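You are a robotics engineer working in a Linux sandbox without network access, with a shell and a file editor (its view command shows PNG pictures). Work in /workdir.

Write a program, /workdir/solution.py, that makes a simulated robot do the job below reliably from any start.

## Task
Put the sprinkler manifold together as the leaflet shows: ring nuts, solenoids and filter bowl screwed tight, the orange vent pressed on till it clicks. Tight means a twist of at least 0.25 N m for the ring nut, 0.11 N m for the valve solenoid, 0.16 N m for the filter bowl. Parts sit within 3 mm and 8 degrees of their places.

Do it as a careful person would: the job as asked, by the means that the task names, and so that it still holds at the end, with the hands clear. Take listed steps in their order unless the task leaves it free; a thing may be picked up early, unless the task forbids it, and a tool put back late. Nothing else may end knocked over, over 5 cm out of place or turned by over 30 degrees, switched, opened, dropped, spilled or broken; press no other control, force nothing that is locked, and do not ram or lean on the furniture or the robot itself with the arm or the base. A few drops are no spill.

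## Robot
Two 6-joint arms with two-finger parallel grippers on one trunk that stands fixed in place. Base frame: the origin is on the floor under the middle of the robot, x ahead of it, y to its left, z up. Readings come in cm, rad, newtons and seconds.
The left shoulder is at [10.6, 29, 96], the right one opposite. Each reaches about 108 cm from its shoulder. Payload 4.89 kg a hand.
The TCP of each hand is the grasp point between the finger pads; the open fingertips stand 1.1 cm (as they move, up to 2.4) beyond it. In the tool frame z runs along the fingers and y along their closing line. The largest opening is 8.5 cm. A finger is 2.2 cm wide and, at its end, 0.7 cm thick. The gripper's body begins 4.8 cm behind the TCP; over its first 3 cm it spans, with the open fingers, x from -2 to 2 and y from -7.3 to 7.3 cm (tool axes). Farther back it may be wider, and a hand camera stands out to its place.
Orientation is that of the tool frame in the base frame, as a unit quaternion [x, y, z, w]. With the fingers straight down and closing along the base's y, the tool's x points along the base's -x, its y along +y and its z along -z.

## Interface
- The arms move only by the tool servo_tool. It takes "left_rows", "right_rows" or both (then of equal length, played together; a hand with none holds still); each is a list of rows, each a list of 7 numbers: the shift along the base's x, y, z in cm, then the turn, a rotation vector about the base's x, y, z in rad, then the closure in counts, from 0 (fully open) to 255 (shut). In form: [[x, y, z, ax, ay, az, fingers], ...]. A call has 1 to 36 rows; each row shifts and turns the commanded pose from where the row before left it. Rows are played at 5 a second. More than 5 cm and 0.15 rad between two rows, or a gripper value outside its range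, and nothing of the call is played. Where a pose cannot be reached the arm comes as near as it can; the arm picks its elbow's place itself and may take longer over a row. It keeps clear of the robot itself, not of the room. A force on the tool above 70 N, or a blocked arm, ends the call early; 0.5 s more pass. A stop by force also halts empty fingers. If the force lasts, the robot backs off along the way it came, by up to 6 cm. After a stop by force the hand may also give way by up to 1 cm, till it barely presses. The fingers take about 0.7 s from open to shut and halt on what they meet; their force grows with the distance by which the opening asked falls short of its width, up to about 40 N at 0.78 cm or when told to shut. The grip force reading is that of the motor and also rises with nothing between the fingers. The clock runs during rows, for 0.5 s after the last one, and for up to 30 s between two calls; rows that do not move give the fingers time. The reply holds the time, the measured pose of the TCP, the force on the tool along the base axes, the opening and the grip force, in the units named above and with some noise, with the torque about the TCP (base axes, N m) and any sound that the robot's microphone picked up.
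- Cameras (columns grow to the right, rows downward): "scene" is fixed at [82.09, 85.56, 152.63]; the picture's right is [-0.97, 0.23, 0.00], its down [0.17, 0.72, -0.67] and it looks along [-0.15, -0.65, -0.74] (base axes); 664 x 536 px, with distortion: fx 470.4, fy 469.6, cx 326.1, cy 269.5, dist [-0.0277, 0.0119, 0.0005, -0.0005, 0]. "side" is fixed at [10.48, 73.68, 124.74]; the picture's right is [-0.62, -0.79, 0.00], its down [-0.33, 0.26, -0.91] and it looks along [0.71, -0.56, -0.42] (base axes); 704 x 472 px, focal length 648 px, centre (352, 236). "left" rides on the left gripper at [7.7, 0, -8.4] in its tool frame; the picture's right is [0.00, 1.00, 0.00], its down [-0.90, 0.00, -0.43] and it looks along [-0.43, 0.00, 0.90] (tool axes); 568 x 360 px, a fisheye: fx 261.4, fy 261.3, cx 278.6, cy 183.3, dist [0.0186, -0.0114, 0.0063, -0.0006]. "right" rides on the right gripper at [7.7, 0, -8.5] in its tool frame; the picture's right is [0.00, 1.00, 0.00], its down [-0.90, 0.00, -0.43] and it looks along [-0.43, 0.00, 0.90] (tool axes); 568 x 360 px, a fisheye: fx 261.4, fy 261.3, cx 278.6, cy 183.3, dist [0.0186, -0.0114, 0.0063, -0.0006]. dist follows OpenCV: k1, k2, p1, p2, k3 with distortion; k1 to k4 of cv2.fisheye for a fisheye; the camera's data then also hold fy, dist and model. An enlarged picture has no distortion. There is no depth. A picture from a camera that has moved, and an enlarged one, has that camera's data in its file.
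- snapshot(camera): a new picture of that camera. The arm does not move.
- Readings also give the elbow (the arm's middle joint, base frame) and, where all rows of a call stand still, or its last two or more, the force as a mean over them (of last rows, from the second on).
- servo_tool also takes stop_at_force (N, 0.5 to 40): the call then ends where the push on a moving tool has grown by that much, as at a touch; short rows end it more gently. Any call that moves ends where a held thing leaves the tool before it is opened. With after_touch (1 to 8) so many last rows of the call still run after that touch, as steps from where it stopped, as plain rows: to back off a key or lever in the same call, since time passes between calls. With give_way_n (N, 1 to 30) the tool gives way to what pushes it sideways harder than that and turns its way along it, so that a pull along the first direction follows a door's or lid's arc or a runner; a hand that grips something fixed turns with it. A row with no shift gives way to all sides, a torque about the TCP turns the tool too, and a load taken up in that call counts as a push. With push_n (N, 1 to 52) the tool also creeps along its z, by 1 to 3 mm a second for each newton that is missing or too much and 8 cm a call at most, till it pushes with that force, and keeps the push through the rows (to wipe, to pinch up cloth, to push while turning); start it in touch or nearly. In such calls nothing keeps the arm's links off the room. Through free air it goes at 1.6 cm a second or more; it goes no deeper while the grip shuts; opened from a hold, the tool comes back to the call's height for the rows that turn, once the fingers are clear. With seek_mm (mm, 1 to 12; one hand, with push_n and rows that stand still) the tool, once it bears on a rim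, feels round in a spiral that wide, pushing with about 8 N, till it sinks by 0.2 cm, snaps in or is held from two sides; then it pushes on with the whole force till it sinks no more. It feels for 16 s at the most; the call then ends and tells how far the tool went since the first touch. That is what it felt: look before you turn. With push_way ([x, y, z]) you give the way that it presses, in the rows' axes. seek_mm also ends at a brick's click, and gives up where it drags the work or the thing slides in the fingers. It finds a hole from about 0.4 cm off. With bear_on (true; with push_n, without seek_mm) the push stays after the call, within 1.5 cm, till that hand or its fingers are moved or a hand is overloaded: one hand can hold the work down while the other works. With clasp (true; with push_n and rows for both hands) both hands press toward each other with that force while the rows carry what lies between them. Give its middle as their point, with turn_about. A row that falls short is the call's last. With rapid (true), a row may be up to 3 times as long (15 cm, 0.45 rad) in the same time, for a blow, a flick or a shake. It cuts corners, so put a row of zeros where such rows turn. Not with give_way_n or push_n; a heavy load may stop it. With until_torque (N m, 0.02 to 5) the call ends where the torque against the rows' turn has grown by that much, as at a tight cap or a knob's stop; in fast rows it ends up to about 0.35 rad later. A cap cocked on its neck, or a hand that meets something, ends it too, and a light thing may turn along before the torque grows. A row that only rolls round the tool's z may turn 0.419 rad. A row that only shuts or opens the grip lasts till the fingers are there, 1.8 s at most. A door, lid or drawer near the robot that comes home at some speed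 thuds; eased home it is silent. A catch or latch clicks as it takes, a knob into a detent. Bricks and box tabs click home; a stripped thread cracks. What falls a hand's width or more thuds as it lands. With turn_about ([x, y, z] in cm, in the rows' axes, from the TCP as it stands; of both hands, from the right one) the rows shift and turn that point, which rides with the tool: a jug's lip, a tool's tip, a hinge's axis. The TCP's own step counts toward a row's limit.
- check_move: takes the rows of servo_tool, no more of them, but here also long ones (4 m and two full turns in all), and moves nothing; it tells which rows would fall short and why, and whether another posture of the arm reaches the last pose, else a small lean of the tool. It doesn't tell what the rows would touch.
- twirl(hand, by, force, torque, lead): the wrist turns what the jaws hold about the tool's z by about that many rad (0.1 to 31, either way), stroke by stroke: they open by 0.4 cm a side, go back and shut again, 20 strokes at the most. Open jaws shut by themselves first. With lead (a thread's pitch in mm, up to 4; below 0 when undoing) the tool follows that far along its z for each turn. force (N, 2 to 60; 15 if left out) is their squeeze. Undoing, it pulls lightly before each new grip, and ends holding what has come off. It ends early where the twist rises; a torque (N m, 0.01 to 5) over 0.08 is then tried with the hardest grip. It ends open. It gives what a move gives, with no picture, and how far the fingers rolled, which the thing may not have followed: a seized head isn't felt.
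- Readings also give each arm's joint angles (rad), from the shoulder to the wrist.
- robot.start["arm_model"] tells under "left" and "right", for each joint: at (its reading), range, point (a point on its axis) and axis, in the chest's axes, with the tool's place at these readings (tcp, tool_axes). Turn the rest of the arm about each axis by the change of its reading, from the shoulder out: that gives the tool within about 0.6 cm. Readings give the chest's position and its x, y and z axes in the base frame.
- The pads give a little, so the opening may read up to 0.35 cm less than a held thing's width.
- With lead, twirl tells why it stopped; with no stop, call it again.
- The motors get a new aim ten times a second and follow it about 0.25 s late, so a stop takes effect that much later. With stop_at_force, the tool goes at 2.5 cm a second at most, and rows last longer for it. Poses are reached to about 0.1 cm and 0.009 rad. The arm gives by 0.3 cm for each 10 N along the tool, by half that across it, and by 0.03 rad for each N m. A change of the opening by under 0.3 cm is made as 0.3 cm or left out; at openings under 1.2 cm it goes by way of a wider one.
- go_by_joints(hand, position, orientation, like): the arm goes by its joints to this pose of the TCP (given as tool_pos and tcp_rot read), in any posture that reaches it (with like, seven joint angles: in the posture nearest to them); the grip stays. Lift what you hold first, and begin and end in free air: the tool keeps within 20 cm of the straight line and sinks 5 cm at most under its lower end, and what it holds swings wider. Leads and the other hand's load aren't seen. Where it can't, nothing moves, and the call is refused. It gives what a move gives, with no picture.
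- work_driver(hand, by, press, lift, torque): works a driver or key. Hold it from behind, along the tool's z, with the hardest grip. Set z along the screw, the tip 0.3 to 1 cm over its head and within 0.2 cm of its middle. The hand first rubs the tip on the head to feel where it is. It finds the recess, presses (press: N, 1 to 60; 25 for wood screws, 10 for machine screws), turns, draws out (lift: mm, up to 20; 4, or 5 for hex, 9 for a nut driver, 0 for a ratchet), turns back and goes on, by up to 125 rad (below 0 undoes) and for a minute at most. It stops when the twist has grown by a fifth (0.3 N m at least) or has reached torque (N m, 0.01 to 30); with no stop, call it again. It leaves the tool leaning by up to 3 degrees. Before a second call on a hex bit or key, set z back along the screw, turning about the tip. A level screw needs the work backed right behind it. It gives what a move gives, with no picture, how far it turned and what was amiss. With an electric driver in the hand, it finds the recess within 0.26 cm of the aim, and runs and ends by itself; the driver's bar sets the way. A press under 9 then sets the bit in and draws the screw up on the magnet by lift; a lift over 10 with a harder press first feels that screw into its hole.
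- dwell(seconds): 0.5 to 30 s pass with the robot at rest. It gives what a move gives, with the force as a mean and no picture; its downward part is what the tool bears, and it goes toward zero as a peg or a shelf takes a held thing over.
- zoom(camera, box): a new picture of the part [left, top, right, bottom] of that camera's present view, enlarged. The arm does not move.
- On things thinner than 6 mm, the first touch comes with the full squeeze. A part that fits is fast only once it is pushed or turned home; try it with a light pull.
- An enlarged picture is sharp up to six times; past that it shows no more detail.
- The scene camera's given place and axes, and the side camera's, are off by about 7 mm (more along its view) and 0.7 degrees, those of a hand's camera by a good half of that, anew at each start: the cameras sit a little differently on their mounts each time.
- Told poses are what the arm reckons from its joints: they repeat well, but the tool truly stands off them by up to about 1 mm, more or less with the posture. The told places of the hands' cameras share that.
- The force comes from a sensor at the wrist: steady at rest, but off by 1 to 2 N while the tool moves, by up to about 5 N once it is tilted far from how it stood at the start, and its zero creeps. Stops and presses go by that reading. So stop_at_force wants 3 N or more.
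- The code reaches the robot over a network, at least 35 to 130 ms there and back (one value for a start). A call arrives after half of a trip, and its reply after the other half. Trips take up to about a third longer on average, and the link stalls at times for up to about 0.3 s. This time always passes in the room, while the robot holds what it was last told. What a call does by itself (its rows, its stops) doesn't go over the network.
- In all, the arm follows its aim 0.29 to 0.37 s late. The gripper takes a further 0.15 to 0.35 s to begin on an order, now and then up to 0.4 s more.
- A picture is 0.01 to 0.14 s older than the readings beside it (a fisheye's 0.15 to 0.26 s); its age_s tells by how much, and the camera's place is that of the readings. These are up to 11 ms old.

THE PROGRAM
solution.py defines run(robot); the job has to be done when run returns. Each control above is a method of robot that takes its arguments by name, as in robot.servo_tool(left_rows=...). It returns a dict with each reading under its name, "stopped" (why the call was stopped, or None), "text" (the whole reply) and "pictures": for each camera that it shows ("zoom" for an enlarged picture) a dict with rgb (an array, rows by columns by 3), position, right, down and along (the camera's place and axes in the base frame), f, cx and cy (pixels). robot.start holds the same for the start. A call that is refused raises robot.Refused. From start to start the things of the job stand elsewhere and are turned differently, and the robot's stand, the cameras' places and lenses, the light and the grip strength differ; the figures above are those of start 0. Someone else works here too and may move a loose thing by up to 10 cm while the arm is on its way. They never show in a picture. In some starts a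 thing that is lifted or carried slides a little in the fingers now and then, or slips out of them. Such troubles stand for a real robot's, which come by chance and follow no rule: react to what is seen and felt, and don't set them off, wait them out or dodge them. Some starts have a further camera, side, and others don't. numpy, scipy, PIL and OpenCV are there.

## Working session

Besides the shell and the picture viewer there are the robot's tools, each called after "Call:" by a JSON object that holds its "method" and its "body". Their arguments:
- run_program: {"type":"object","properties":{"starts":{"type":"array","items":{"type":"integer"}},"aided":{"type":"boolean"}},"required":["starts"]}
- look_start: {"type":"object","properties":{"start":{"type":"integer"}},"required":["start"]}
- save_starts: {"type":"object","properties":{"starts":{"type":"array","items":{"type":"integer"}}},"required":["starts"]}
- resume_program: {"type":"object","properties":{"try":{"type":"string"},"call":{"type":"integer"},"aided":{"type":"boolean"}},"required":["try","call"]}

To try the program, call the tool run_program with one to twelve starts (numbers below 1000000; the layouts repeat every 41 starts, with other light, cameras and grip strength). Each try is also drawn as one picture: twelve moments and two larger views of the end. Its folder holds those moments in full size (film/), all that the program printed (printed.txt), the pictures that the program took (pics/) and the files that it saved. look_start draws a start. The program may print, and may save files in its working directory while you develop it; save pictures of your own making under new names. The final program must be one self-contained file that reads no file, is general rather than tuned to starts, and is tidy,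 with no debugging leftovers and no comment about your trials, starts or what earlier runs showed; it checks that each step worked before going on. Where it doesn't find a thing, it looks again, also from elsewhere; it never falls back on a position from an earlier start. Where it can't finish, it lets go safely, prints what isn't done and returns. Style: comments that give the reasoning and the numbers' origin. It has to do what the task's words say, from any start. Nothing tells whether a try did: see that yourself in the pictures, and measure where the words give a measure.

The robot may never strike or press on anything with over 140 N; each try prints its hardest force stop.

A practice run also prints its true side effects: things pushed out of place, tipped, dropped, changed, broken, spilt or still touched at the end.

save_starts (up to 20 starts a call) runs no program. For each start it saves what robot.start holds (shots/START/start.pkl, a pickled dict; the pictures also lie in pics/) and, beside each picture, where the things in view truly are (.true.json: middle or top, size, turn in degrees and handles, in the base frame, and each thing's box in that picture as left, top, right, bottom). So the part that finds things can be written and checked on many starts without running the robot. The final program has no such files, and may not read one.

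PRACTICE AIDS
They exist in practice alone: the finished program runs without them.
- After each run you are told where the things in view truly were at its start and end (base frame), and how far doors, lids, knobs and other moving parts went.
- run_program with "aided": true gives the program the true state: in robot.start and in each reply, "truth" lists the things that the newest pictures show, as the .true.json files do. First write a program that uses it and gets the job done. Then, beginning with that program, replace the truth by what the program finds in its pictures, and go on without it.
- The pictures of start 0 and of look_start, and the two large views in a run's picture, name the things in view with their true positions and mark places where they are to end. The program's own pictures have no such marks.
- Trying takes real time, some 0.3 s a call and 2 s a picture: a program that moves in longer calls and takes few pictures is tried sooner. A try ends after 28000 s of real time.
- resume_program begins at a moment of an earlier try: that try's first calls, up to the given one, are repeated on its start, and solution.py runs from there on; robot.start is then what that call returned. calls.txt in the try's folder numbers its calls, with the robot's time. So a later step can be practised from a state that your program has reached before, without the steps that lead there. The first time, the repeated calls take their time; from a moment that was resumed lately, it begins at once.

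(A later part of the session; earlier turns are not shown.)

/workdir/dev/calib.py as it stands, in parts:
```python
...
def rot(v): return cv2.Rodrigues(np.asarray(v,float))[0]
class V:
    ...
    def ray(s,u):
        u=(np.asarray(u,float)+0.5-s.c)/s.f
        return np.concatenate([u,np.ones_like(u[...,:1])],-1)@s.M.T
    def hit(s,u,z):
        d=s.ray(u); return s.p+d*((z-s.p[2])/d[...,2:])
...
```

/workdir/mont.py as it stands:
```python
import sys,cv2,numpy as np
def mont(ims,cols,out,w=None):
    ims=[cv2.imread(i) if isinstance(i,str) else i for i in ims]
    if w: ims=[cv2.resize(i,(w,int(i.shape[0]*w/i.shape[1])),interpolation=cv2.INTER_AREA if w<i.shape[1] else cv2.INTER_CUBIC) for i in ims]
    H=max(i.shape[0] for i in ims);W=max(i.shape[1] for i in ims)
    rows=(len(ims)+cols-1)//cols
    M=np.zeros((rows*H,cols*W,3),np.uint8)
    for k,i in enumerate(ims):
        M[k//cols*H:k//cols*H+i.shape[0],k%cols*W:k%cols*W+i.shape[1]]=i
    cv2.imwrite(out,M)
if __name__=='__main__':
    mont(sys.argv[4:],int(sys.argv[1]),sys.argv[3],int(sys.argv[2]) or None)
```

Call:
{"method": "run_program", "body": {"starts": [0,2,4,7,8,11,12,18,20,22,24,26], "aided": true}}

```text
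start 0: the program ran to its end; ended at 83 s after 78 calls; force stops 0; side effects: none; picture: runs/006_start0/film.png
truly, at the start (base frame, cm): sprinkler manifold middle [76.1, 17.9, 77.5], turned -91.0 degrees; valve diaphragm middle [79.9, 38.9, 76.2], turned 171.0 degrees; bonnet spring middle [78.1, 59.8, 74.8], turned 179.0 degrees; valve bonnet middle [69.9, 53.6, 76.2], turned 18.0 degrees; valve diaphragm middle [94.7, 41.5, 76.2], turned -52.0 degrees; bonnet spring middle [97.0, 46.5, 75.1], turned -147.0 degrees; valve bonnet middle [83.6, 51.7, 76.6], turned 16.0 degrees; filter screen middle [87.4, 57.4, 78.1], turned -55.0 degrees; ring nut middle [76.0, -10.9, 76.1], turned 27.0 degrees; valve solenoid middle [87.2, -11.5, 76.5], turned 1.0 degrees; ring nut middle [76.6, -20.7, 76.1], turned 82.0 degrees; valve solenoid middle [85.2, -0.5, 76.5], turned 85.0 degrees; filter bowl middle [91.0, -16.2, 78.5], turned -89.0 degrees; air vent middle [93.7, -8.3, 76.8], turned 97.0 degrees; parts board middle [83.0, 46.5, 75.0], turned -90.0 degrees; parts board middle [82.6, -10.8, 75.0], turned -89.0 degrees
truly, at the end (base frame, cm): sprinkler manifold middle [76.1, 17.9, 77.5], turned -91.0 degrees; valve diaphragm middle [79.9, 38.9, 76.2], turned 171.0 degrees; bonnet spring middle [78.1, 59.8, 74.8], turned 179.0 degrees; valve bonnet middle [69.9, 53.6, 76.2], turned 18.0 degrees; valve diaphragm middle [94.7, 41.5, 76.2], turned -52.0 degrees; bonnet spring middle [97.0, 46.5, 75.1], turned -147.0 degrees; valve bonnet middle [83.6, 51.7, 76.6], turned 16.0 degrees; filter screen middle [87.4, 57.4, 78.1], turned -55.0 degrees; ring nut middle [76.0, -10.9, 76.1], turned 27.0 degrees; valve solenoid middle [87.2, -11.5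, 76.5], turned 1.0 degrees; ring nut middle [76.6, -20.7, 76.1], turned 82.0 degrees; valve solenoid middle [85.2, -0.5, 76.5], turned 85.0 degrees; filter bowl middle [91.0, -16.2, 78.5], turned -89.0 degrees; air vent middle [93.7, -8.3, 76.8], turned 97.0 degrees; parts board middle [83.0, 46.5, 75.0], turned -90.0 degrees; parts board middle [82.6, -10.8, 75.0], turned -89.0 degrees

start 2: the program ran to its end; ended at 87 s after 78 calls; force stops 0; side effects: none; picture: runs/006_start2/film.png
truly, at the start (base frame, cm): sprinkler manifold middle [78.3, 19.0, 77.5], turned -18.0 degrees; valve diaphragm middle [76.8, 39.3, 76.2], turned -90.0 degrees; bonnet spring middle [81.2, 49.9, 76.3], turned 162.0 degrees; valve bonnet middle [72.8, 51.9, 76.6], turned -135.0 degrees; valve diaphragm middle [90.0, 35.9, 76.2], turned 101.0 degrees; bonnet spring middle [94.9, 41.0, 76.3], turned 179.0 degrees; valve bonnet middle [94.8, 59.1, 76.0], turned 170.0 degrees; filter screen middle [82.8, 56.7, 78.1], turned -180.0 degrees; ring nut middle [74.7, 1.3, 75.8], turned -28.0 degrees; valve solenoid middle [76.6, -6.2, 76.5], turned -64.0 degrees; ring nut middle [74.9, -21.8, 75.8], turned 81.0 degrees; valve solenoid middle [86.4, 5.2, 75.3], turned -118.0 degrees; filter bowl middle [95.4, -14.7, 77.2], turned 96.0 degrees; air vent middle [92.7, -7.0, 76.8], turned 44.0 degrees; parts board middle [84.0, -10.0, 75.0], turned -84.0 degrees; parts board middle [83.0, 46.5, 75.0], turned -90.0 degrees
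truly, at the end (base frame, cm): sprinkler manifold middle [78.3, 19.0, 77.5], turned -18.0 degrees; valve diaphragm middle [76.8, 39.3, 76.2], turned -90.0 degrees; bonnet spring middle [81.2, 49.9, 76.3], turned 162.0 degrees; valve bonnet middle [72.8, 51.9, 76.6], turned -135.0 degrees; valve diaphragm middle [90.0, 35.9, 76.2], turned 101.0 degrees; bonnet spring middle [94.9, 41.0, 76.3], turned 179.0 degrees; valve bonnet middle [94.8, 59.1, 76.0], turned 170.0 degrees; filter screen middle [82.8, 56.7, 78.1], turned -180.0 degrees; ring nut middle [74.7, 1.3, 75.8], turned -28.0 degrees; valve solenoid middle [76.6, -6.2, 76.5], turned -64.0 degrees; ring nut middle [74.9, -21.8, 75.8], turned 81.0 degrees; valve solenoid middle [86.4, 5.2, 75.3], turned -118.0 degrees; filter bowl middle [95.4, -14.7, 77.2], turned 96.0 degrees; air vent middle [92.7, -7.0, 76.8], turned 44.0 degrees; parts board middle [84.0, -10.0, 75.0], turned -84.0 degrees; parts board middle [83.0, 46.5, 75.0], turned -90.0 degrees

start 4: the program ran to its end; ended at 83 s after 78 calls; force stops 0; side effects: none; picture: runs/006_start4/film.png
truly, at the start (base frame, cm): sprinkler manifold middle [77.8, 14.0, 77.5], turned -76.0 degrees; valve diaphragm middle [85.3, 34.2, 76.2], turned -173.0 degrees; bonnet spring middle [74.2, 43.3, 76.3], turned 77.0 degrees; valve bonnet middle [74.4, 54.9, 75.4], turned -126.0 degrees; valve diaphragm middle [98.0, 41.4, 75.0], turned 101.0 degrees; bonnet spring middle [100.2, 36.5, 75.1], turned 155.0 degrees; valve bonnet middle [84.2, 54.3, 76.0], turned -103.0 degrees; filter screen middle [78.5, 37.8, 78.1], turned -122.0 degrees; ring nut middle [77.8, -8.9, 76.1], turned -82.0 degrees; valve solenoid middle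 [84.7, -4.8, 76.5], turned 69.0 degrees; ring nut middle [70.9, -25.6, 75.7], turned 126.0 degrees; valve solenoid middle [78.6, -15.4, 76.5], turned 24.0 degrees; filter bowl middle [96.0, -19.9, 76.6], turned 35.0 degrees; air vent middle [100.0, -12.1, 75.6], turned -175.0 degrees; parts board middle [82.7, -15.6, 75.0], turned -94.0 degrees; parts board middle [83.0, 41.5, 75.0], turned -90.0 degrees
truly, at the end (base frame, cm): sprinkler manifold middle [77.8, 14.0, 77.5], turned -76.0 degrees; valve diaphragm middle [85.3, 34.2, 76.2], turned -173.0 degrees; bonnet spring middle [74.2, 43.3, 76.3], turned 77.0 degrees; valve bonnet middle [74.4, 54.9, 75.4], turned -126.0 degrees; valve diaphragm middle [98.0, 41.4, 75.0], turned 101.0 degrees; bonnet spring middle [100.2, 36.5, 75.1], turned 155.0 degrees; valve bonnet middle [84.2, 54.3, 76.0], turned -103.0 degrees; filter screen middle [78.5, 37.8, 78.1], turned -122.0 degrees; ring nut middle [77.8, -8.9, 76.1], turned -82.0 degrees; valve solenoid middle [84.7, -4.8, 76.5], turned 69.0 degrees; ring nut middle [70.9, -25.6, 75.7], turned 126.0 degrees; valve solenoid middle [78.6, -15.4, 76.5], turned 24.0 degrees; filter bowl middle [96.0, -19.9, 76.6], turned 35.0 degrees; air vent middle [100.0, -12.1, 75.6], turned -175.0 degrees; parts board middle [82.7, -15.6, 75.0], turned -94.0 degrees; parts board middle [83.0, 41.5, 75.0], turned -90.0 degrees

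start 7: the program ran to its end; ended at 85 s after 78 calls; force stops 0; side effects: none; picture: runs/006_start7/film.png
truly, at the start (base frame, cm): sprinkler manifold middle [84.2, 22.0, 77.5], turned -83.0 degrees; valve diaphragm middle [74.4, 39.8, 75.9], turned 77.0 degrees; bonnet spring middle [79.9, 49.0, 76.3], turned -10.0 degrees; valve bonnet middle [81.9, 54.1, 76.6], turned -163.0 degrees; valve diaphragm middle [95.7, 41.8, 75.9], turned -48.0 degrees; bonnet spring middle [97.3, 49.7, 75.1], turned -110.0 degrees; valve bonnet middle [72.9, 66.3, 75.4], turned -159.0 degrees; filter screen middle [89.9, 65.5, 76.9], turned -61.0 degrees; ring nut middle [87.7, -7.0, 76.1], turned -159.0 degrees; valve solenoid middle [85.1, -16.9, 76.5], turned -100.0 degrees; ring nut middle [74.5, -10.3, 76.1], turned -14.0 degrees; valve solenoid middle [80.6, -18.8, 75.3], turned -89.0 degrees; filter bowl middle [96.5, -11.7, 77.0], turned -69.0 degrees; air vent middle [99.3, -3.2, 75.6], turned 63.0 degrees; parts board middle [83.0, 51.5, 75.0], turned -90.0 degrees; parts board middle [85.1, -6.0, 75.0], turned -94.0 degrees
truly, at the end (base frame, cm): sprinkler manifold middle [84.2, 22.0, 77.5], turned -83.0 degrees; valve diaphragm middle [74.4, 39.8, 75.9], turned 77.0 degrees; bonnet spring middle [79.9, 49.0, 76.3], turned -10.0 degrees; valve bonnet middle [81.9, 54.1, 76.6], turned -163.0 degrees; valve diaphragm middle [95.7, 41.8, 75.9], turned -48.0 degrees; bonnet spring middle [97.3, 49.7, 75.1], turned -110.0 degrees; valve bonnet middle [72.9, 66.3, 75.4], turned -159.0 degrees; filter screen middle [89.9, 65.5, 76.9], turned -61.0 degrees; ring nut middle [87.7, -7.0, 76.1], turned -159.0 degrees; valve solenoid middle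 [85.1, -16.9, 76.5], turned -100.0 degrees; ring nut middle [74.5, -10.3, 76.1], turned -14.0 degrees; valve solenoid middle [80.6, -18.8, 75.3], turned -89.0 degrees; filter bowl middle [96.5, -11.7, 77.0], turned -69.0 degrees; air vent middle [99.3, -3.2, 75.6], turned 63.0 degrees; parts board middle [83.0, 51.5, 75.0], turned -90.0 degrees; parts board middle [85.1, -6.0, 75.0], turned -94.0 degrees

start 8: the program ran to its end; ended at 90 s after 78 calls; force stops 0; side effects: none; picture: runs/006_start8/film.png
truly, at the start (base frame, cm): sprinkler manifold middle [79.8, 17.5, 77.5], turned 166.0 degrees; valve diaphragm middle [74.4, 37.0, 76.2], turned 167.0 degrees; bonnet spring middle [75.3, 52.2, 76.3], turned -162.0 degrees; valve bonnet middle [94.7, 60.4, 75.4], turned 19.0 degrees; valve diaphragm middle [94.0, 34.7, 75.8], turned -9.0 degrees; bonnet spring middle [89.3, 38.6, 76.3], turned 47.0 degrees; valve bonnet middle [82.7, 53.5, 76.6], turned 135.0 degrees; filter screen middle [77.7, 63.9, 75.1], turned 52.0 degrees; ring nut middle [86.6, 1.0, 76.1], turned -73.0 degrees; valve solenoid middle [85.7, -6.5, 76.5], turned 78.0 degrees; ring nut middle [71.8, -12.6, 76.1], turned 91.0 degrees; valve solenoid middle [87.2, -18.7, 76.5], turned -114.0 degrees; filter bowl middle [100.6, -14.3, 76.0], turned 163.0 degrees; air vent middle [95.6, -2.6, 75.5], turned 69.0 degrees; parts board middle [82.3, -9.4, 75.0], turned -86.0 degrees
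truly, at the end (base frame, cm): sprinkler manifold middle [79.8, 17.5, 77.5], turned 166.0 degrees; valve diaphragm middle [74.4, 37.0, 76.2], turned 167.0 degrees; bonnet spring middle [75.3, 52.2, 76.3], turned -162.0 degrees; valve bonnet middle [94.7, 60.4, 75.4], turned 19.0 degrees; valve diaphragm middle [94.0, 34.7, 75.8], turned -9.0 degrees; bonnet spring middle [89.3, 38.6, 76.3], turned 47.0 degrees; valve bonnet middle [82.7, 53.5, 76.6], turned 135.0 degrees; filter screen middle [77.7, 63.9, 75.1], turned 52.0 degrees; ring nut middle [86.6, 1.0, 76.1], turned -73.0 degrees; valve solenoid middle [85.7, -6.5, 76.5], turned 78.0 degrees; ring nut middle [71.8, -12.6, 76.1], turned 91.0 degrees; valve solenoid middle [87.2, -18.7, 76.5], turned -114.0 degrees; filter bowl middle [100.6, -14.3, 76.0], turned 163.0 degrees; air vent middle [95.6, -2.6, 75.5], turned 69.0 degrees; parts board middle [82.3, -9.4, 75.0], turned -86.0 degrees

start 11: the program ran to its end; ended at 89 s after 78 calls; force stops 0; side effects: none; picture: runs/006_start11/film.png
truly, at the start (base frame, cm): sprinkler manifold middle [82.4, 19.1, 77.5], turned 162.0 degrees; valve diaphragm middle [72.0, 34.6, 75.8], turned 66.0 degrees; bonnet spring middle [83.9, 46.5, 76.3], turned -127.0 degrees; valve bonnet middle [92.5, 60.3, 75.4], turned -53.0 degrees; valve diaphragm middle [97.2, 44.9, 75.0], turned 55.0 degrees; bonnet spring middle [93.6, 37.9, 76.3], turned 96.0 degrees; valve bonnet middle [94.8, 52.6, 76.6], turned -20.0 degrees; filter screen middle [82.9, 61.3, 75.1], turned 4.0 degrees; ring nut middle [73.1, -1.4, 75.8], turned -138.0 degrees; valve solenoid middle [87.9, -7.2, 76.5], turned 34.0 degrees; ring nut middle [71.5, -17.0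, 75.9], turned 145.0 degrees; valve solenoid middle [84.8, -13.3, 76.5], turned 177.0 degrees; filter bowl middle [92.3, -16.9, 78.5], turned -92.0 degrees; air vent middle [98.2, -8.5, 75.6], turned 118.0 degrees; parts board middle [83.0, 46.5, 75.0], turned -90.0 degrees; blue painting t-shirt middle [82.3, 77.8, 78.4], its own corners (two of the hem, then the upper outer ends) [[81.5, 87.2, 74.3], [84.2, 76.8, 74.2], [69.4, 85.9, 75.2], [88.2, 84.7, 74.1]], the middle of its top edge [79.1, 66.8, 74.4], 12% lying open
truly, at the end (base frame, cm): sprinkler manifold middle [82.4, 19.1, 77.5], turned 162.0 degrees; valve diaphragm middle [72.0, 34.6, 75.8], turned 66.0 degrees; bonnet spring middle [83.9, 46.5, 76.3], turned -127.0 degrees; valve bonnet middle [92.5, 60.3, 75.4], turned -53.0 degrees; valve diaphragm middle [97.2, 44.9, 75.0], turned 55.0 degrees; bonnet spring middle [93.6, 37.9, 76.3], turned 96.0 degrees; valve bonnet middle [94.8, 52.6, 76.6], turned -20.0 degrees; filter screen middle [82.9, 61.3, 75.1], turned 4.0 degrees; ring nut middle [73.1, -1.4, 75.8], turned -138.0 degrees; valve solenoid middle [87.9, -7.2, 76.5], turned 34.0 degrees; ring nut middle [71.5, -17.0, 75.9], turned 145.0 degrees; valve solenoid middle [84.8, -13.3, 76.5], turned 177.0 degrees; filter bowl middle [92.3, -16.9, 78.5], turned -92.0 degrees; air vent middle [98.2, -8.5, 75.6], turned 118.0 degrees; parts board middle [83.0, 46.5, 75.0], turned -90.0 degrees; blue painting t-shirt middle [82.3, 77.8, 78.4], its own corners (two of the hem, then the upper outer ends) [[81.5, 87.2, 74.3], [84.2, 76.8, 74.2], [69.4, 85.9, 75.2], [88.2, 84.7, 74.1]], the middle of its top edge [79.1, 66.8, 74.4], 12% lying open

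start 12: the program ran to its end; ended at 88 s after 78 calls; force stops 0; side effects: none; picture: runs/006_start12/film.png
truly, at the start (base frame, cm): sprinkler manifold middle [81.5, 14.7, 77.5], turned -11.0 degrees; valve diaphragm middle [72.6, 35.6, 76.2], turned 123.0 degrees; bonnet spring middle [77.8, 52.4, 76.3], turned -139.0 degrees; valve bonnet middle [78.7, 59.7, 75.6], turned 48.0 degrees; valve diaphragm middle [97.3, 35.6, 75.0], turned -53.0 degrees; bonnet spring middle [98.5, 43.9, 75.1], turned 170.0 degrees; valve bonnet middle [94.6, 52.8, 76.6], turned -62.0 degrees; filter screen middle [90.1, 58.6, 76.9], turned -21.0 degrees; ring nut middle [69.9, -3.7, 75.8], turned -167.0 degrees; valve solenoid middle [85.6, -7.6, 76.5], turned 43.0 degrees; ring nut middle [75.7, -15.2, 76.1], turned -130.0 degrees; valve solenoid middle [81.5, 5.6, 75.3], turned 65.0 degrees; filter bowl middle [99.3, -14.0, 76.0], turned 135.0 degrees; air vent middle [90.6, 2.6, 75.4], turned 157.0 degrees; parts board middle [83.0, -10.5, 75.0], turned -90.0 degrees
truly, at the end (base frame, cm): sprinkler manifold middle [81.5, 14.7, 77.5], turned -11.0 degrees; valve diaphragm middle [72.6, 35.6, 76.2], turned 123.0 degrees; bonnet spring middle [77.8, 52.4, 76.3], turned -139.0 degrees; valve bonnet middle [78.7, 59.7, 75.6], turned 48.0 degrees; valve diaphragm middle [97.3, 35.6, 75.0], turned -53.0 degrees; bonnet spring middle [98.5, 43.9, 75.1], turned 170.0 degrees; valve bonnet middle [94.6, 52.8, 76.6], turned -62.0 degrees; filter screen middle [90.1, 58.6, 76.9], turned -21.0 degrees; ring nut middle [69.9, -3.7, 75.8], turned -167.0 degrees; valve solenoid middle [85.6, -7.6, 76.5], turned 43.0 degrees; ring nut middle [75.7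, -15.2, 76.1], turned -130.0 degrees; valve solenoid middle [81.5, 5.6, 75.3], turned 65.0 degrees; filter bowl middle [99.3, -14.0, 76.0], turned 135.0 degrees; air vent middle [90.6, 2.6, 75.4], turned 157.0 degrees; parts board middle [83.0, -10.5, 75.0], turned -90.0 degrees

start 18: the program ran to its end; ended at 82 s after 78 calls; force stops 0; side effects: none; picture: runs/006_start18/film.png
truly, at the start (base frame, cm): sprinkler manifold middle [78.6, 16.3, 77.5], turned 2.0 degrees; valve diaphragm middle [74.3, 35.8, 76.2], turned -22.0 degrees; bonnet spring middle [92.9, 59.8, 75.1], turned -5.0 degrees; valve bonnet middle [82.1, 58.6, 76.2], turned 138.0 degrees; valve diaphragm middle [96.8, 40.9, 75.6], turned -110.0 degrees; bonnet spring middle [94.3, 46.1, 76.3], turned 9.0 degrees; valve bonnet middle [73.1, 48.7, 76.6], turned -46.0 degrees; filter screen middle [85.2, 46.5, 78.1], turned 83.0 degrees; ring nut middle [80.6, 1.8, 75.8], turned -110.0 degrees; valve solenoid middle [81.9, -13.9, 76.5], turned 175.0 degrees; ring nut middle [77.9, -22.1, 75.9], turned -87.0 degrees; valve solenoid middle [81.1, -26.3, 75.3], turned 49.0 degrees; filter bowl middle [97.7, -14.3, 76.7], turned -26.0 degrees; air vent middle [89.7, -10.9, 76.8], turned 13.0 degrees; parts board middle [83.0, 46.5, 75.0], turned -90.0 degrees
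truly, at the end (base frame, cm): sprinkler manifold middle [78.6, 16.3, 77.5], turned 2.0 degrees; valve diaphragm middle [74.3, 35.8, 76.2], turned -22.0 degrees; bonnet spring middle [92.9, 59.8, 75.1], turned -5.0 degrees; valve bonnet middle [82.1, 58.6, 76.2], turned 138.0 degrees; valve diaphragm middle [96.8, 40.9, 75.6], turned -110.0 degrees; bonnet spring middle [94.3, 46.1, 76.3], turned 9.0 degrees; valve bonnet middle [73.1, 48.7, 76.6], turned -46.0 degrees; filter screen middle [85.2, 46.5, 78.1], turned 83.0 degrees; ring nut middle [80.6, 1.8, 75.8], turned -110.0 degrees; valve solenoid middle [81.9, -13.9, 76.5], turned 175.0 degrees; ring nut middle [77.9, -22.1, 75.9], turned -87.0 degrees; valve solenoid middle [81.1, -26.3, 75.3], turned 49.0 degrees; filter bowl middle [97.7, -14.3, 76.7], turned -26.0 degrees; air vent middle [89.7, -10.9, 76.8], turned 13.0 degrees; parts board middle [83.0, 46.5, 75.0], turned -90.0 degrees

start 20: the program ran to its end; ended at 83 s after 78 calls; force stops 0; side effects: none; picture: runs/006_start20/film.png
truly, at the start (base frame, cm): sprinkler manifold middle [82.4, 15.2, 77.5], turned 9.0 degrees; valve diaphragm middle [73.6, 34.8, 75.9], turned -85.0 degrees; bonnet spring middle [72.1, 41.8, 76.3], turned -55.0 degrees; valve bonnet middle [79.6, 53.4, 76.6], turned -157.0 degrees; valve diaphragm middle [90.8, 41.5, 76.2], turned -86.0 degrees; bonnet spring middle [96.9, 38.3, 74.8], turned -91.0 degrees; valve bonnet middle [87.4, 47.9, 76.7], turned -97.0 degrees; filter screen middle [90.4, 59.4, 76.9], turned 126.0 degrees; ring nut middle [79.7, -8.5, 76.1], turned -4.0 degrees; valve solenoid middle [87.3, 0.1, 76.5], turned 101.0 degrees; ring nut middle [72.9, 0.5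, 75.8], turned 164.0 degrees; valve solenoid middle [72.2, -9.7, 76.5], turned 60.0 degrees; filter bowl middle [91.2, -16.1, 78.5], turned -90.0 degrees; air vent middle [98.8, -13.5, 75.6], turned 18.0 degrees; parts board middle [83.0, -10.5, 75.0], turned -90.0 degrees
truly, at the end (base frame, cm): sprinkler manifold middle [82.4, 15.2, 77.5], turned 9.0 degrees; valve diaphragm middle [73.6, 34.8, 75.9], turned -85.0 degrees; bonnet spring middle [72.1, 41.8, 76.3], turned -55.0 degrees; valve bonnet middle [79.6, 53.4, 76.6], turned -157.0 degrees; valve diaphragm middle [90.8, 41.5, 76.2], turned -86.0 degrees; bonnet spring middle [96.9, 38.3, 74.8], turned -91.0 degrees; valve bonnet middle [87.4, 47.9, 76.7], turned -97.0 degrees; filter screen middle [90.4, 59.4, 76.9], turned 126.0 degrees; ring nut middle [79.7, -8.5, 76.1], turned -4.0 degrees; valve solenoid middle [87.3, 0.1, 76.5], turned 101.0 degrees; ring nut middle [72.9, 0.5, 75.8], turned 164.0 degrees; valve solenoid middle [72.2, -9.7, 76.5], turned 60.0 degrees; filter bowl middle [91.2, -16.1, 78.5], turned -90.0 degrees; air vent middle [98.8, -13.5, 75.6], turned 18.0 degrees; parts board middle [83.0, -10.5, 75.0], turned -90.0 degrees

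start 22: the program ran to its end; ended at 89 s after 78 calls; force stops 0; side effects: none; picture: runs/006_start22/film.png
truly, at the start (base frame, cm): sprinkler manifold middle [78.0, 23.0, 77.5], turned 2.0 degrees; valve diaphragm middle [70.3, 50.2, 75.7], turned 163.0 degrees; bonnet spring middle [82.1, 42.7, 76.3], turned 30.0 degrees; valve bonnet middle [89.7, 48.1, 76.7], turned 135.0 degrees; valve diaphragm middle [97.8, 44.2, 75.0], turned 114.0 degrees; bonnet spring middle [94.4, 36.6, 76.3], turned -123.0 degrees; valve bonnet middle [72.5, 43.7, 76.6], turned -82.0 degrees; filter screen middle [88.1, 59.2, 76.9], turned -160.0 degrees; ring nut middle [70.5, -0.5, 75.7], turned 17.0 degrees; valve solenoid middle [91.2, -24.7, 75.3], turned -99.0 degrees; ring nut middle [75.2, -10.7, 76.1], turned 65.0 degrees; valve solenoid middle [80.0, 2.1, 76.0], turned 86.0 degrees; filter bowl middle [94.9, 3.5, 76.0], turned 163.0 degrees; air vent middle [96.4, -14.0, 75.6], turned -88.0 degrees; parts board middle [83.6, 45.7, 75.0], turned -88.0 degrees
truly, at the end (base frame, cm): sprinkler manifold middle [78.0, 23.0, 77.5], turned 2.0 degrees; valve diaphragm middle [70.3, 50.2, 75.7], turned 163.0 degrees; bonnet spring middle [82.1, 42.7, 76.3], turned 30.0 degrees; valve bonnet middle [89.7, 48.1, 76.7], turned 135.0 degrees; valve diaphragm middle [97.8, 44.2, 75.0], turned 114.0 degrees; bonnet spring middle [94.4, 36.6, 76.3], turned -123.0 degrees; valve bonnet middle [72.5, 43.7, 76.6], turned -82.0 degrees; filter screen middle [88.1, 59.2, 76.9], turned -160.0 degrees; ring nut middle [70.5, -0.5, 75.7], turned 17.0 degrees; valve solenoid middle [91.2, -24.7, 75.3], turned -99.0 degrees; ring nut middle [75.2, -10.7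, 76.1], turned 65.0 degrees; valve solenoid middle [80.0, 2.1, 76.0], turned 86.0 degrees; filter bowl middle [94.9, 3.5, 76.0], turned 163.0 degrees; air vent middle [96.4, -14.0, 75.6], turned -88.0 degrees; parts board middle [83.6, 45.7, 75.0], turned -88.0 degrees

start 24: the program ran to its end; ended at 87 s after 78 calls; force stops 0; side effects: none; picture: runs/006_start24/film.png
truly, at the start (base frame, cm): sprinkler manifold middle [83.2, 21.5, 77.5], turned -7.0 degrees; valve diaphragm middle [86.0, 34.8, 75.9], turned 165.0 degrees; bonnet spring middle [72.1, 47.6, 76.3], turned 114.0 degrees; valve bonnet middle [82.7, 59.0, 76.1], turned -62.0 degrees; valve diaphragm middle [99.1, 43.6, 75.0], turned 166.0 degrees; bonnet spring middle [96.9, 34.6, 75.1], turned 153.0 degrees; valve bonnet middle [94.0, 54.3, 76.6], turned 131.0 degrees; filter screen middle [90.1, 60.0, 76.9], turned -92.0 degrees; ring nut middle [72.6, -3.0, 76.1], turned -134.0 degrees; valve solenoid middle [92.5, -23.9, 75.3], turned -59.0 degrees; ring nut middle [72.2, -16.3, 76.1], turned 132.0 degrees; valve solenoid middle [84.0, -19.0, 76.5], turned -47.0 degrees; filter bowl middle [93.0, -13.6, 77.2], turned 133.0 degrees; air vent middle [101.2, -10.7, 75.6], turned -155.0 degrees; parts board middle [83.0, -10.0, 75.0], turned -83.0 degrees; parts board middle [83.0, 46.5, 75.0], turned -90.0 degrees
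truly, at the end (base frame, cm): sprinkler manifold middle [83.2, 21.5, 77.5], turned -7.0 degrees; valve diaphragm middle [86.0, 34.8, 75.9], turned 165.0 degrees; bonnet spring middle [72.1, 47.6, 76.3], turned 114.0 degrees; valve bonnet middle [82.7, 59.0, 76.1], turned -62.0 degrees; valve diaphragm middle [99.1, 43.6, 75.0], turned 166.0 degrees; bonnet spring middle [96.9, 34.6, 75.1], turned 153.0 degrees; valve bonnet middle [94.0, 54.3, 76.6], turned 131.0 degrees; filter screen middle [90.1, 60.0, 76.9], turned -92.0 degrees; ring nut middle [72.6, -3.0, 76.1], turned -134.0 degrees; valve solenoid middle [92.5, -23.9, 75.3], turned -59.0 degrees; ring nut middle [72.2, -16.3, 76.1], turned 132.0 degrees; valve solenoid middle [84.0, -19.0, 76.5], turned -47.0 degrees; filter bowl middle [93.0, -13.6, 77.2], turned 133.0 degrees; air vent middle [101.2, -10.7, 75.6], turned -155.0 degrees; parts board middle [83.0, -10.0, 75.0], turned -83.0 degrees; parts board middle [83.0, 46.5, 75.0], turned -90.0 degrees

start 26: the program ran to its end; ended at 86 s after 74 calls; force stops 0; side effects: none; picture: runs/006_start26/film.png
truly, at the start (base frame, cm): sprinkler manifold middle [77.8, 26.8, 77.5], turned 0.0 degrees; valve diaphragm middle [74.1, 49.0, 76.2], turned 52.0 degrees; bonnet spring middle [81.1, 54.6, 76.3], turned 5.0 degrees; valve bonnet middle [71.4, 59.8, 76.6], turned -16.0 degrees; valve diaphragm middle [93.1, 44.8, 75.9], turned -126.0 degrees; bonnet spring middle [96.9, 54.2, 75.1], turned -144.0 degrees; valve bonnet middle [84.3, 70.3, 75.4], turned -103.0 degrees; filter screen middle [75.6, 70.8, 76.9], turned 106.0 degrees; ring nut middle [73.4, 6.3, 76.1], turned 114.0 degrees; valve solenoid middle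 [85.7, 7.9, 76.5], turned -3.0 degrees; ring nut middle [71.5, -11.6, 75.6], turned -128.0 degrees; valve solenoid middle [89.1, -7.0, 76.5], turned -2.0 degrees; filter bowl middle [97.7, -7.9, 76.6], turned 40.0 degrees; air vent middle [97.0, 11.7, 75.4], turned 34.0 degrees; parts board middle [83.0, 56.5, 75.0], turned -90.0 degrees; parts board middle [83.0, -0.5, 75.0], turned -90.0 degrees
truly, at the end (base frame, cm): sprinkler manifold middle [77.8, 26.8, 77.5], turned 0.0 degrees; valve diaphragm middle [74.1, 49.0, 76.2], turned 52.0 degrees; bonnet spring middle [81.1, 54.6, 76.3], turned 5.0 degrees; valve bonnet middle [71.4, 59.8, 76.6], turned -16.0 degrees; valve diaphragm middle [93.1, 44.8, 75.9], turned -126.0 degrees; bonnet spring middle [96.9, 54.2, 75.1], turned -144.0 degrees; valve bonnet middle [84.3, 70.3, 75.4], turned -103.0 degrees; filter screen middle [75.6, 70.8, 76.9], turned 106.0 degrees; ring nut middle [73.4, 6.3, 76.1], turned 114.0 degrees; valve solenoid middle [85.7, 7.9, 76.5], turned -3.0 degrees; ring nut middle [71.5, -11.6, 75.6], turned -128.0 degrees; valve solenoid middle [89.1, -7.0, 76.5], turned -2.0 degrees; filter bowl middle [97.7, -7.9, 76.6], turned 40.0 degrees; air vent middle [97.0, 11.7, 75.4], turned 34.0 degrees; parts board middle [83.0, 56.5, 75.0], turned -90.0 degrees; parts board middle [83.0, -0.5, 75.0], turned -90.0 degrees
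```

```bash
cd /workdir; grep -h real runs/006*/log.txt; grep -c "NO VIEW\|UNREA" runs/006*/log.txt; df -h . | tail -1
```

```text
real 1798268065.259905 1798268255.099376
real 1798268171.9797606 1798268360.1544943
real 1798268172.690846 1798268347.2794445
real 1798268117.305085 1798268297.1646764
real 1798268115.1945705 1798268300.6846955
real 1798268065.4084122 1798268255.3019888
real 1798268178.3944564 1798268351.0831943
real 1798268169.2148438 1798268345.4018414
real 1798268066.7320752 1798268261.427802
real 1798268117.5581148 1798268314.2332807
real 1798268066.4526484 1798268255.7114346
real 1798268124.8288138 1798268314.950074
runs/006_start0/log.txt:0
runs/006_start11/log.txt:0
runs/006_start12/log.txt:0
runs/006_start18/log.txt:0
runs/006_start2/log.txt:0
runs/006_start20/log.txt:0
runs/006_start22/log.txt:0
runs/006_start24/log.txt:0
runs/006_start26/log.txt:2
runs/006_start4/log.txt:0
runs/006_start7/log.txt:0
runs/006_start8/log.txt:0
/dev/vda        252G  2.3G   79G   3% /
```

```bash
cd /workdir
cat > dev/data.py <<'EOF'
import pickle,glob,numpy as np
STARTS=[0,2,4,7,8,11,12,18,20,22,24,26]
def load(s,run='006'): return pickle.load(open(f'/workdir/runs/{run}_start{s}/log.pkl','rb'))
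def parts(d):
    for i,t in enumerate(d['start']['truth']):
        es=[e for e in d['log'] if e['tag']==f'part{i}']
        if es: yield t,es
EOF
python3 - <<'EOF'
import sys; sys.path.insert(0,'dev')
from data import *
from mont import mont
ims=[]
for s in [2,8,11,22,26]:
    d=load(s)
    for t,es in parts(d): ims.append(es[0]['pic']['rgb'][...,::-1].copy())
mont(ims,13,'tmp/m.png',140)
EOF
```

```text
(no output)
```

View /workdir/tmp/m.png

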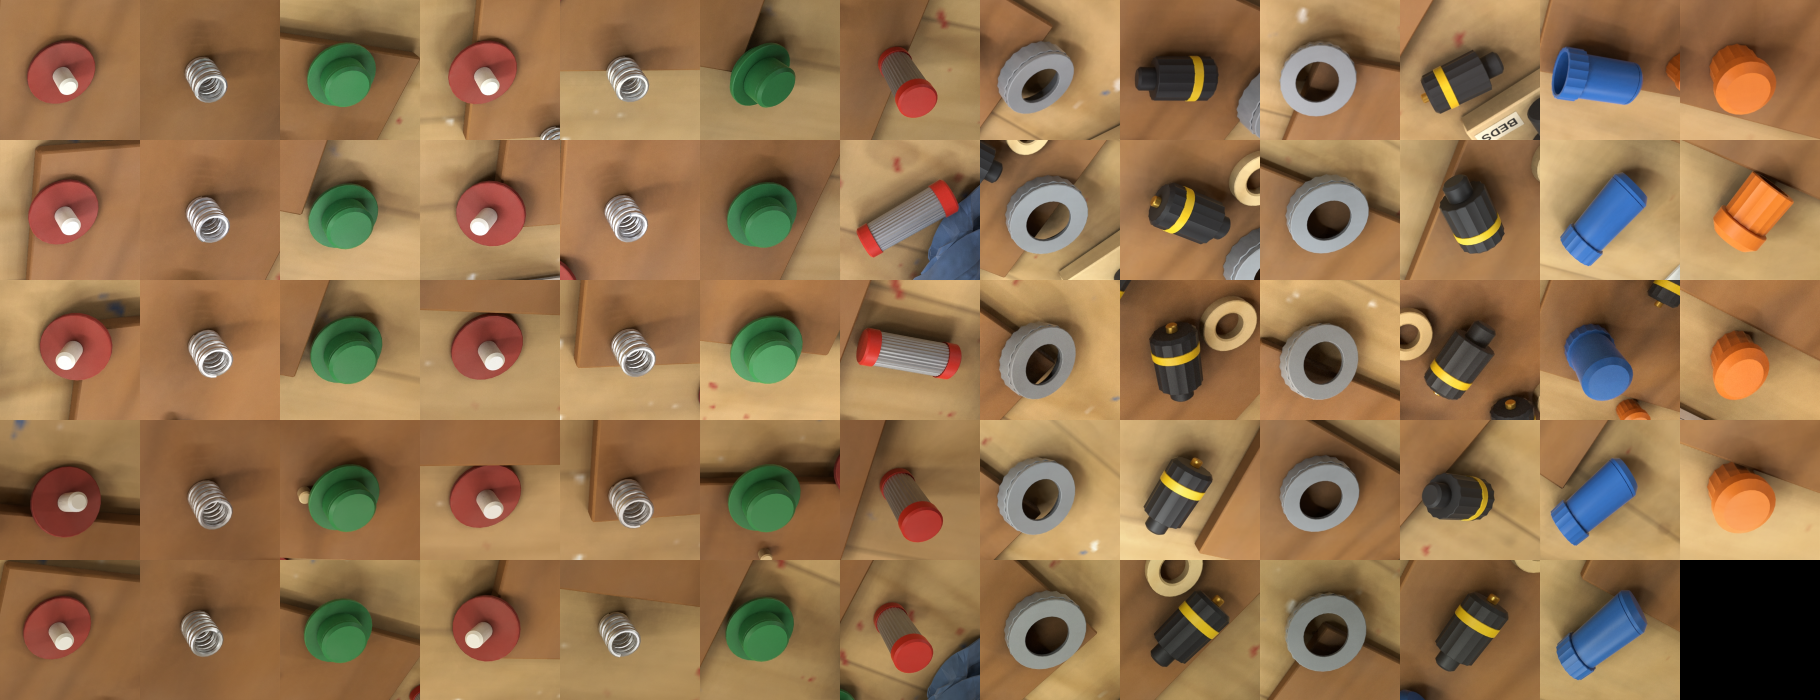

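```bash
cd /workdir; python3 - <<'EOF'
import sys; sys.path.insert(0,'dev')
from calib import *
d=pickle.load(open('runs/005_start0/log.pkl','rb'))
x=np.load('tmp/cal0.npy')
vs=[V(e['pic'],x) for e in d['log'] if e['tag']=='cal' and e['side']=='left']
def tri(obs):
    A=np.zeros((3,3));b=np.zeros(3)
    for i,u in obs:
        r=vs[i].ray(u);r/=np.linalg.norm(r);P=np.eye(3)-np.outer(r,r);A+=P;b+=P@vs[i].p
    X=np.linalg.solve(A,b); Rm=rot([0,0,np.radians(-91)]); return Rm.T@(X-[76.1,17.9,74])
def T(*pts): 
    return tri([(int(x//568+3*(y//568)),[x%568,y%568]) for x,y in pts])
print('beds',T((108,280),(848,132),(1418,176),(119,837),(680,884),(1353,984)))
print('lawn',T((279,283),(891,314),(1460,336),(281,844),(848,888),(1380,908)))
print('filter',T((452,287),(927,454),(1482,420),(450,843),(1018,889),(1422,756)))
print('portB',T((124,396),(718,174),(1271,213),(123,961),(715,950),(1438,996)))
print('portL',T((278,397),(778,344),(1351,354),(279,964),(848,953),(1485,927)))
print('nip',T((433,407),(821,484),(437,970),(980,969),(1573,811)))
print('c1',T((42,175),(927,13),(60,756)),'c2',T((520,185),(997,466),(508,766),(1125,762)),'c3',T((80,416),(652,101),(80,996),(1168,81)),'c4',T((474,423),(799,508),(478,1004),(1671,675)))
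print('outlet',T((849,778),(281,186),(968,284)),'capB',T((36,272),(831,34),(1393,19)),'brass',T((520,279),(930,497),(1462,598)))
v=vs[0]
for n,a,b,z in [('beds',(62,280),(154,280),79.6),('bedsin',(69,280),(147,280),79.6),('filt',(424,287),(480,287),79.6),('filtin',(433,287),(471,287),79.6),('port',(104,396),(145,396),79.6),('portin',(111,396),(137,396),79.6),('pipe',(340,253),(340,301),77.3),('nip',(420,407),(447,407),81),('out',(262,200),(301,200),77.3),('arm',(267,345),(291,345),77.3),('fbody',(407,275),(480,275),78.6)]:
    print(n,np.linalg.norm(v.hit(a,z)-v.hit(b,z))/2)
EOF
```

```text
beds [ 9.258 -2.349  5.65 ]
lawn [ 0.313 -2.368  5.928]
filter [-8.705 -2.557  6.001]
portB [9.231 4.348 5.534]
portL [0.234 4.187 5.817]
nip [-8.564  4.122  6.93 ]
c1 [13.592 -7.3    1.934] c2 [-13.038  -7.337   2.017] c3 [13.661  7.556  1.569] c4 [-13.062   7.303   2.029]
outlet [ 0.325 -7.06   3.332] capB [13.635 -2.461  4.404] brass [-13.165  -2.435   3.992]
beds 2.455729583635194
bedsin 2.0820316027993977
filt 1.5024395283480516
filtin 1.0195125368408862
port 1.2066203634941364
portin 0.765174530906417
pipe 1.3501441392398257
nip 0.7623627977138886
out 1.0573977314764385
arm 0.7305156322271245
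fbody 2.0082584943170554
```

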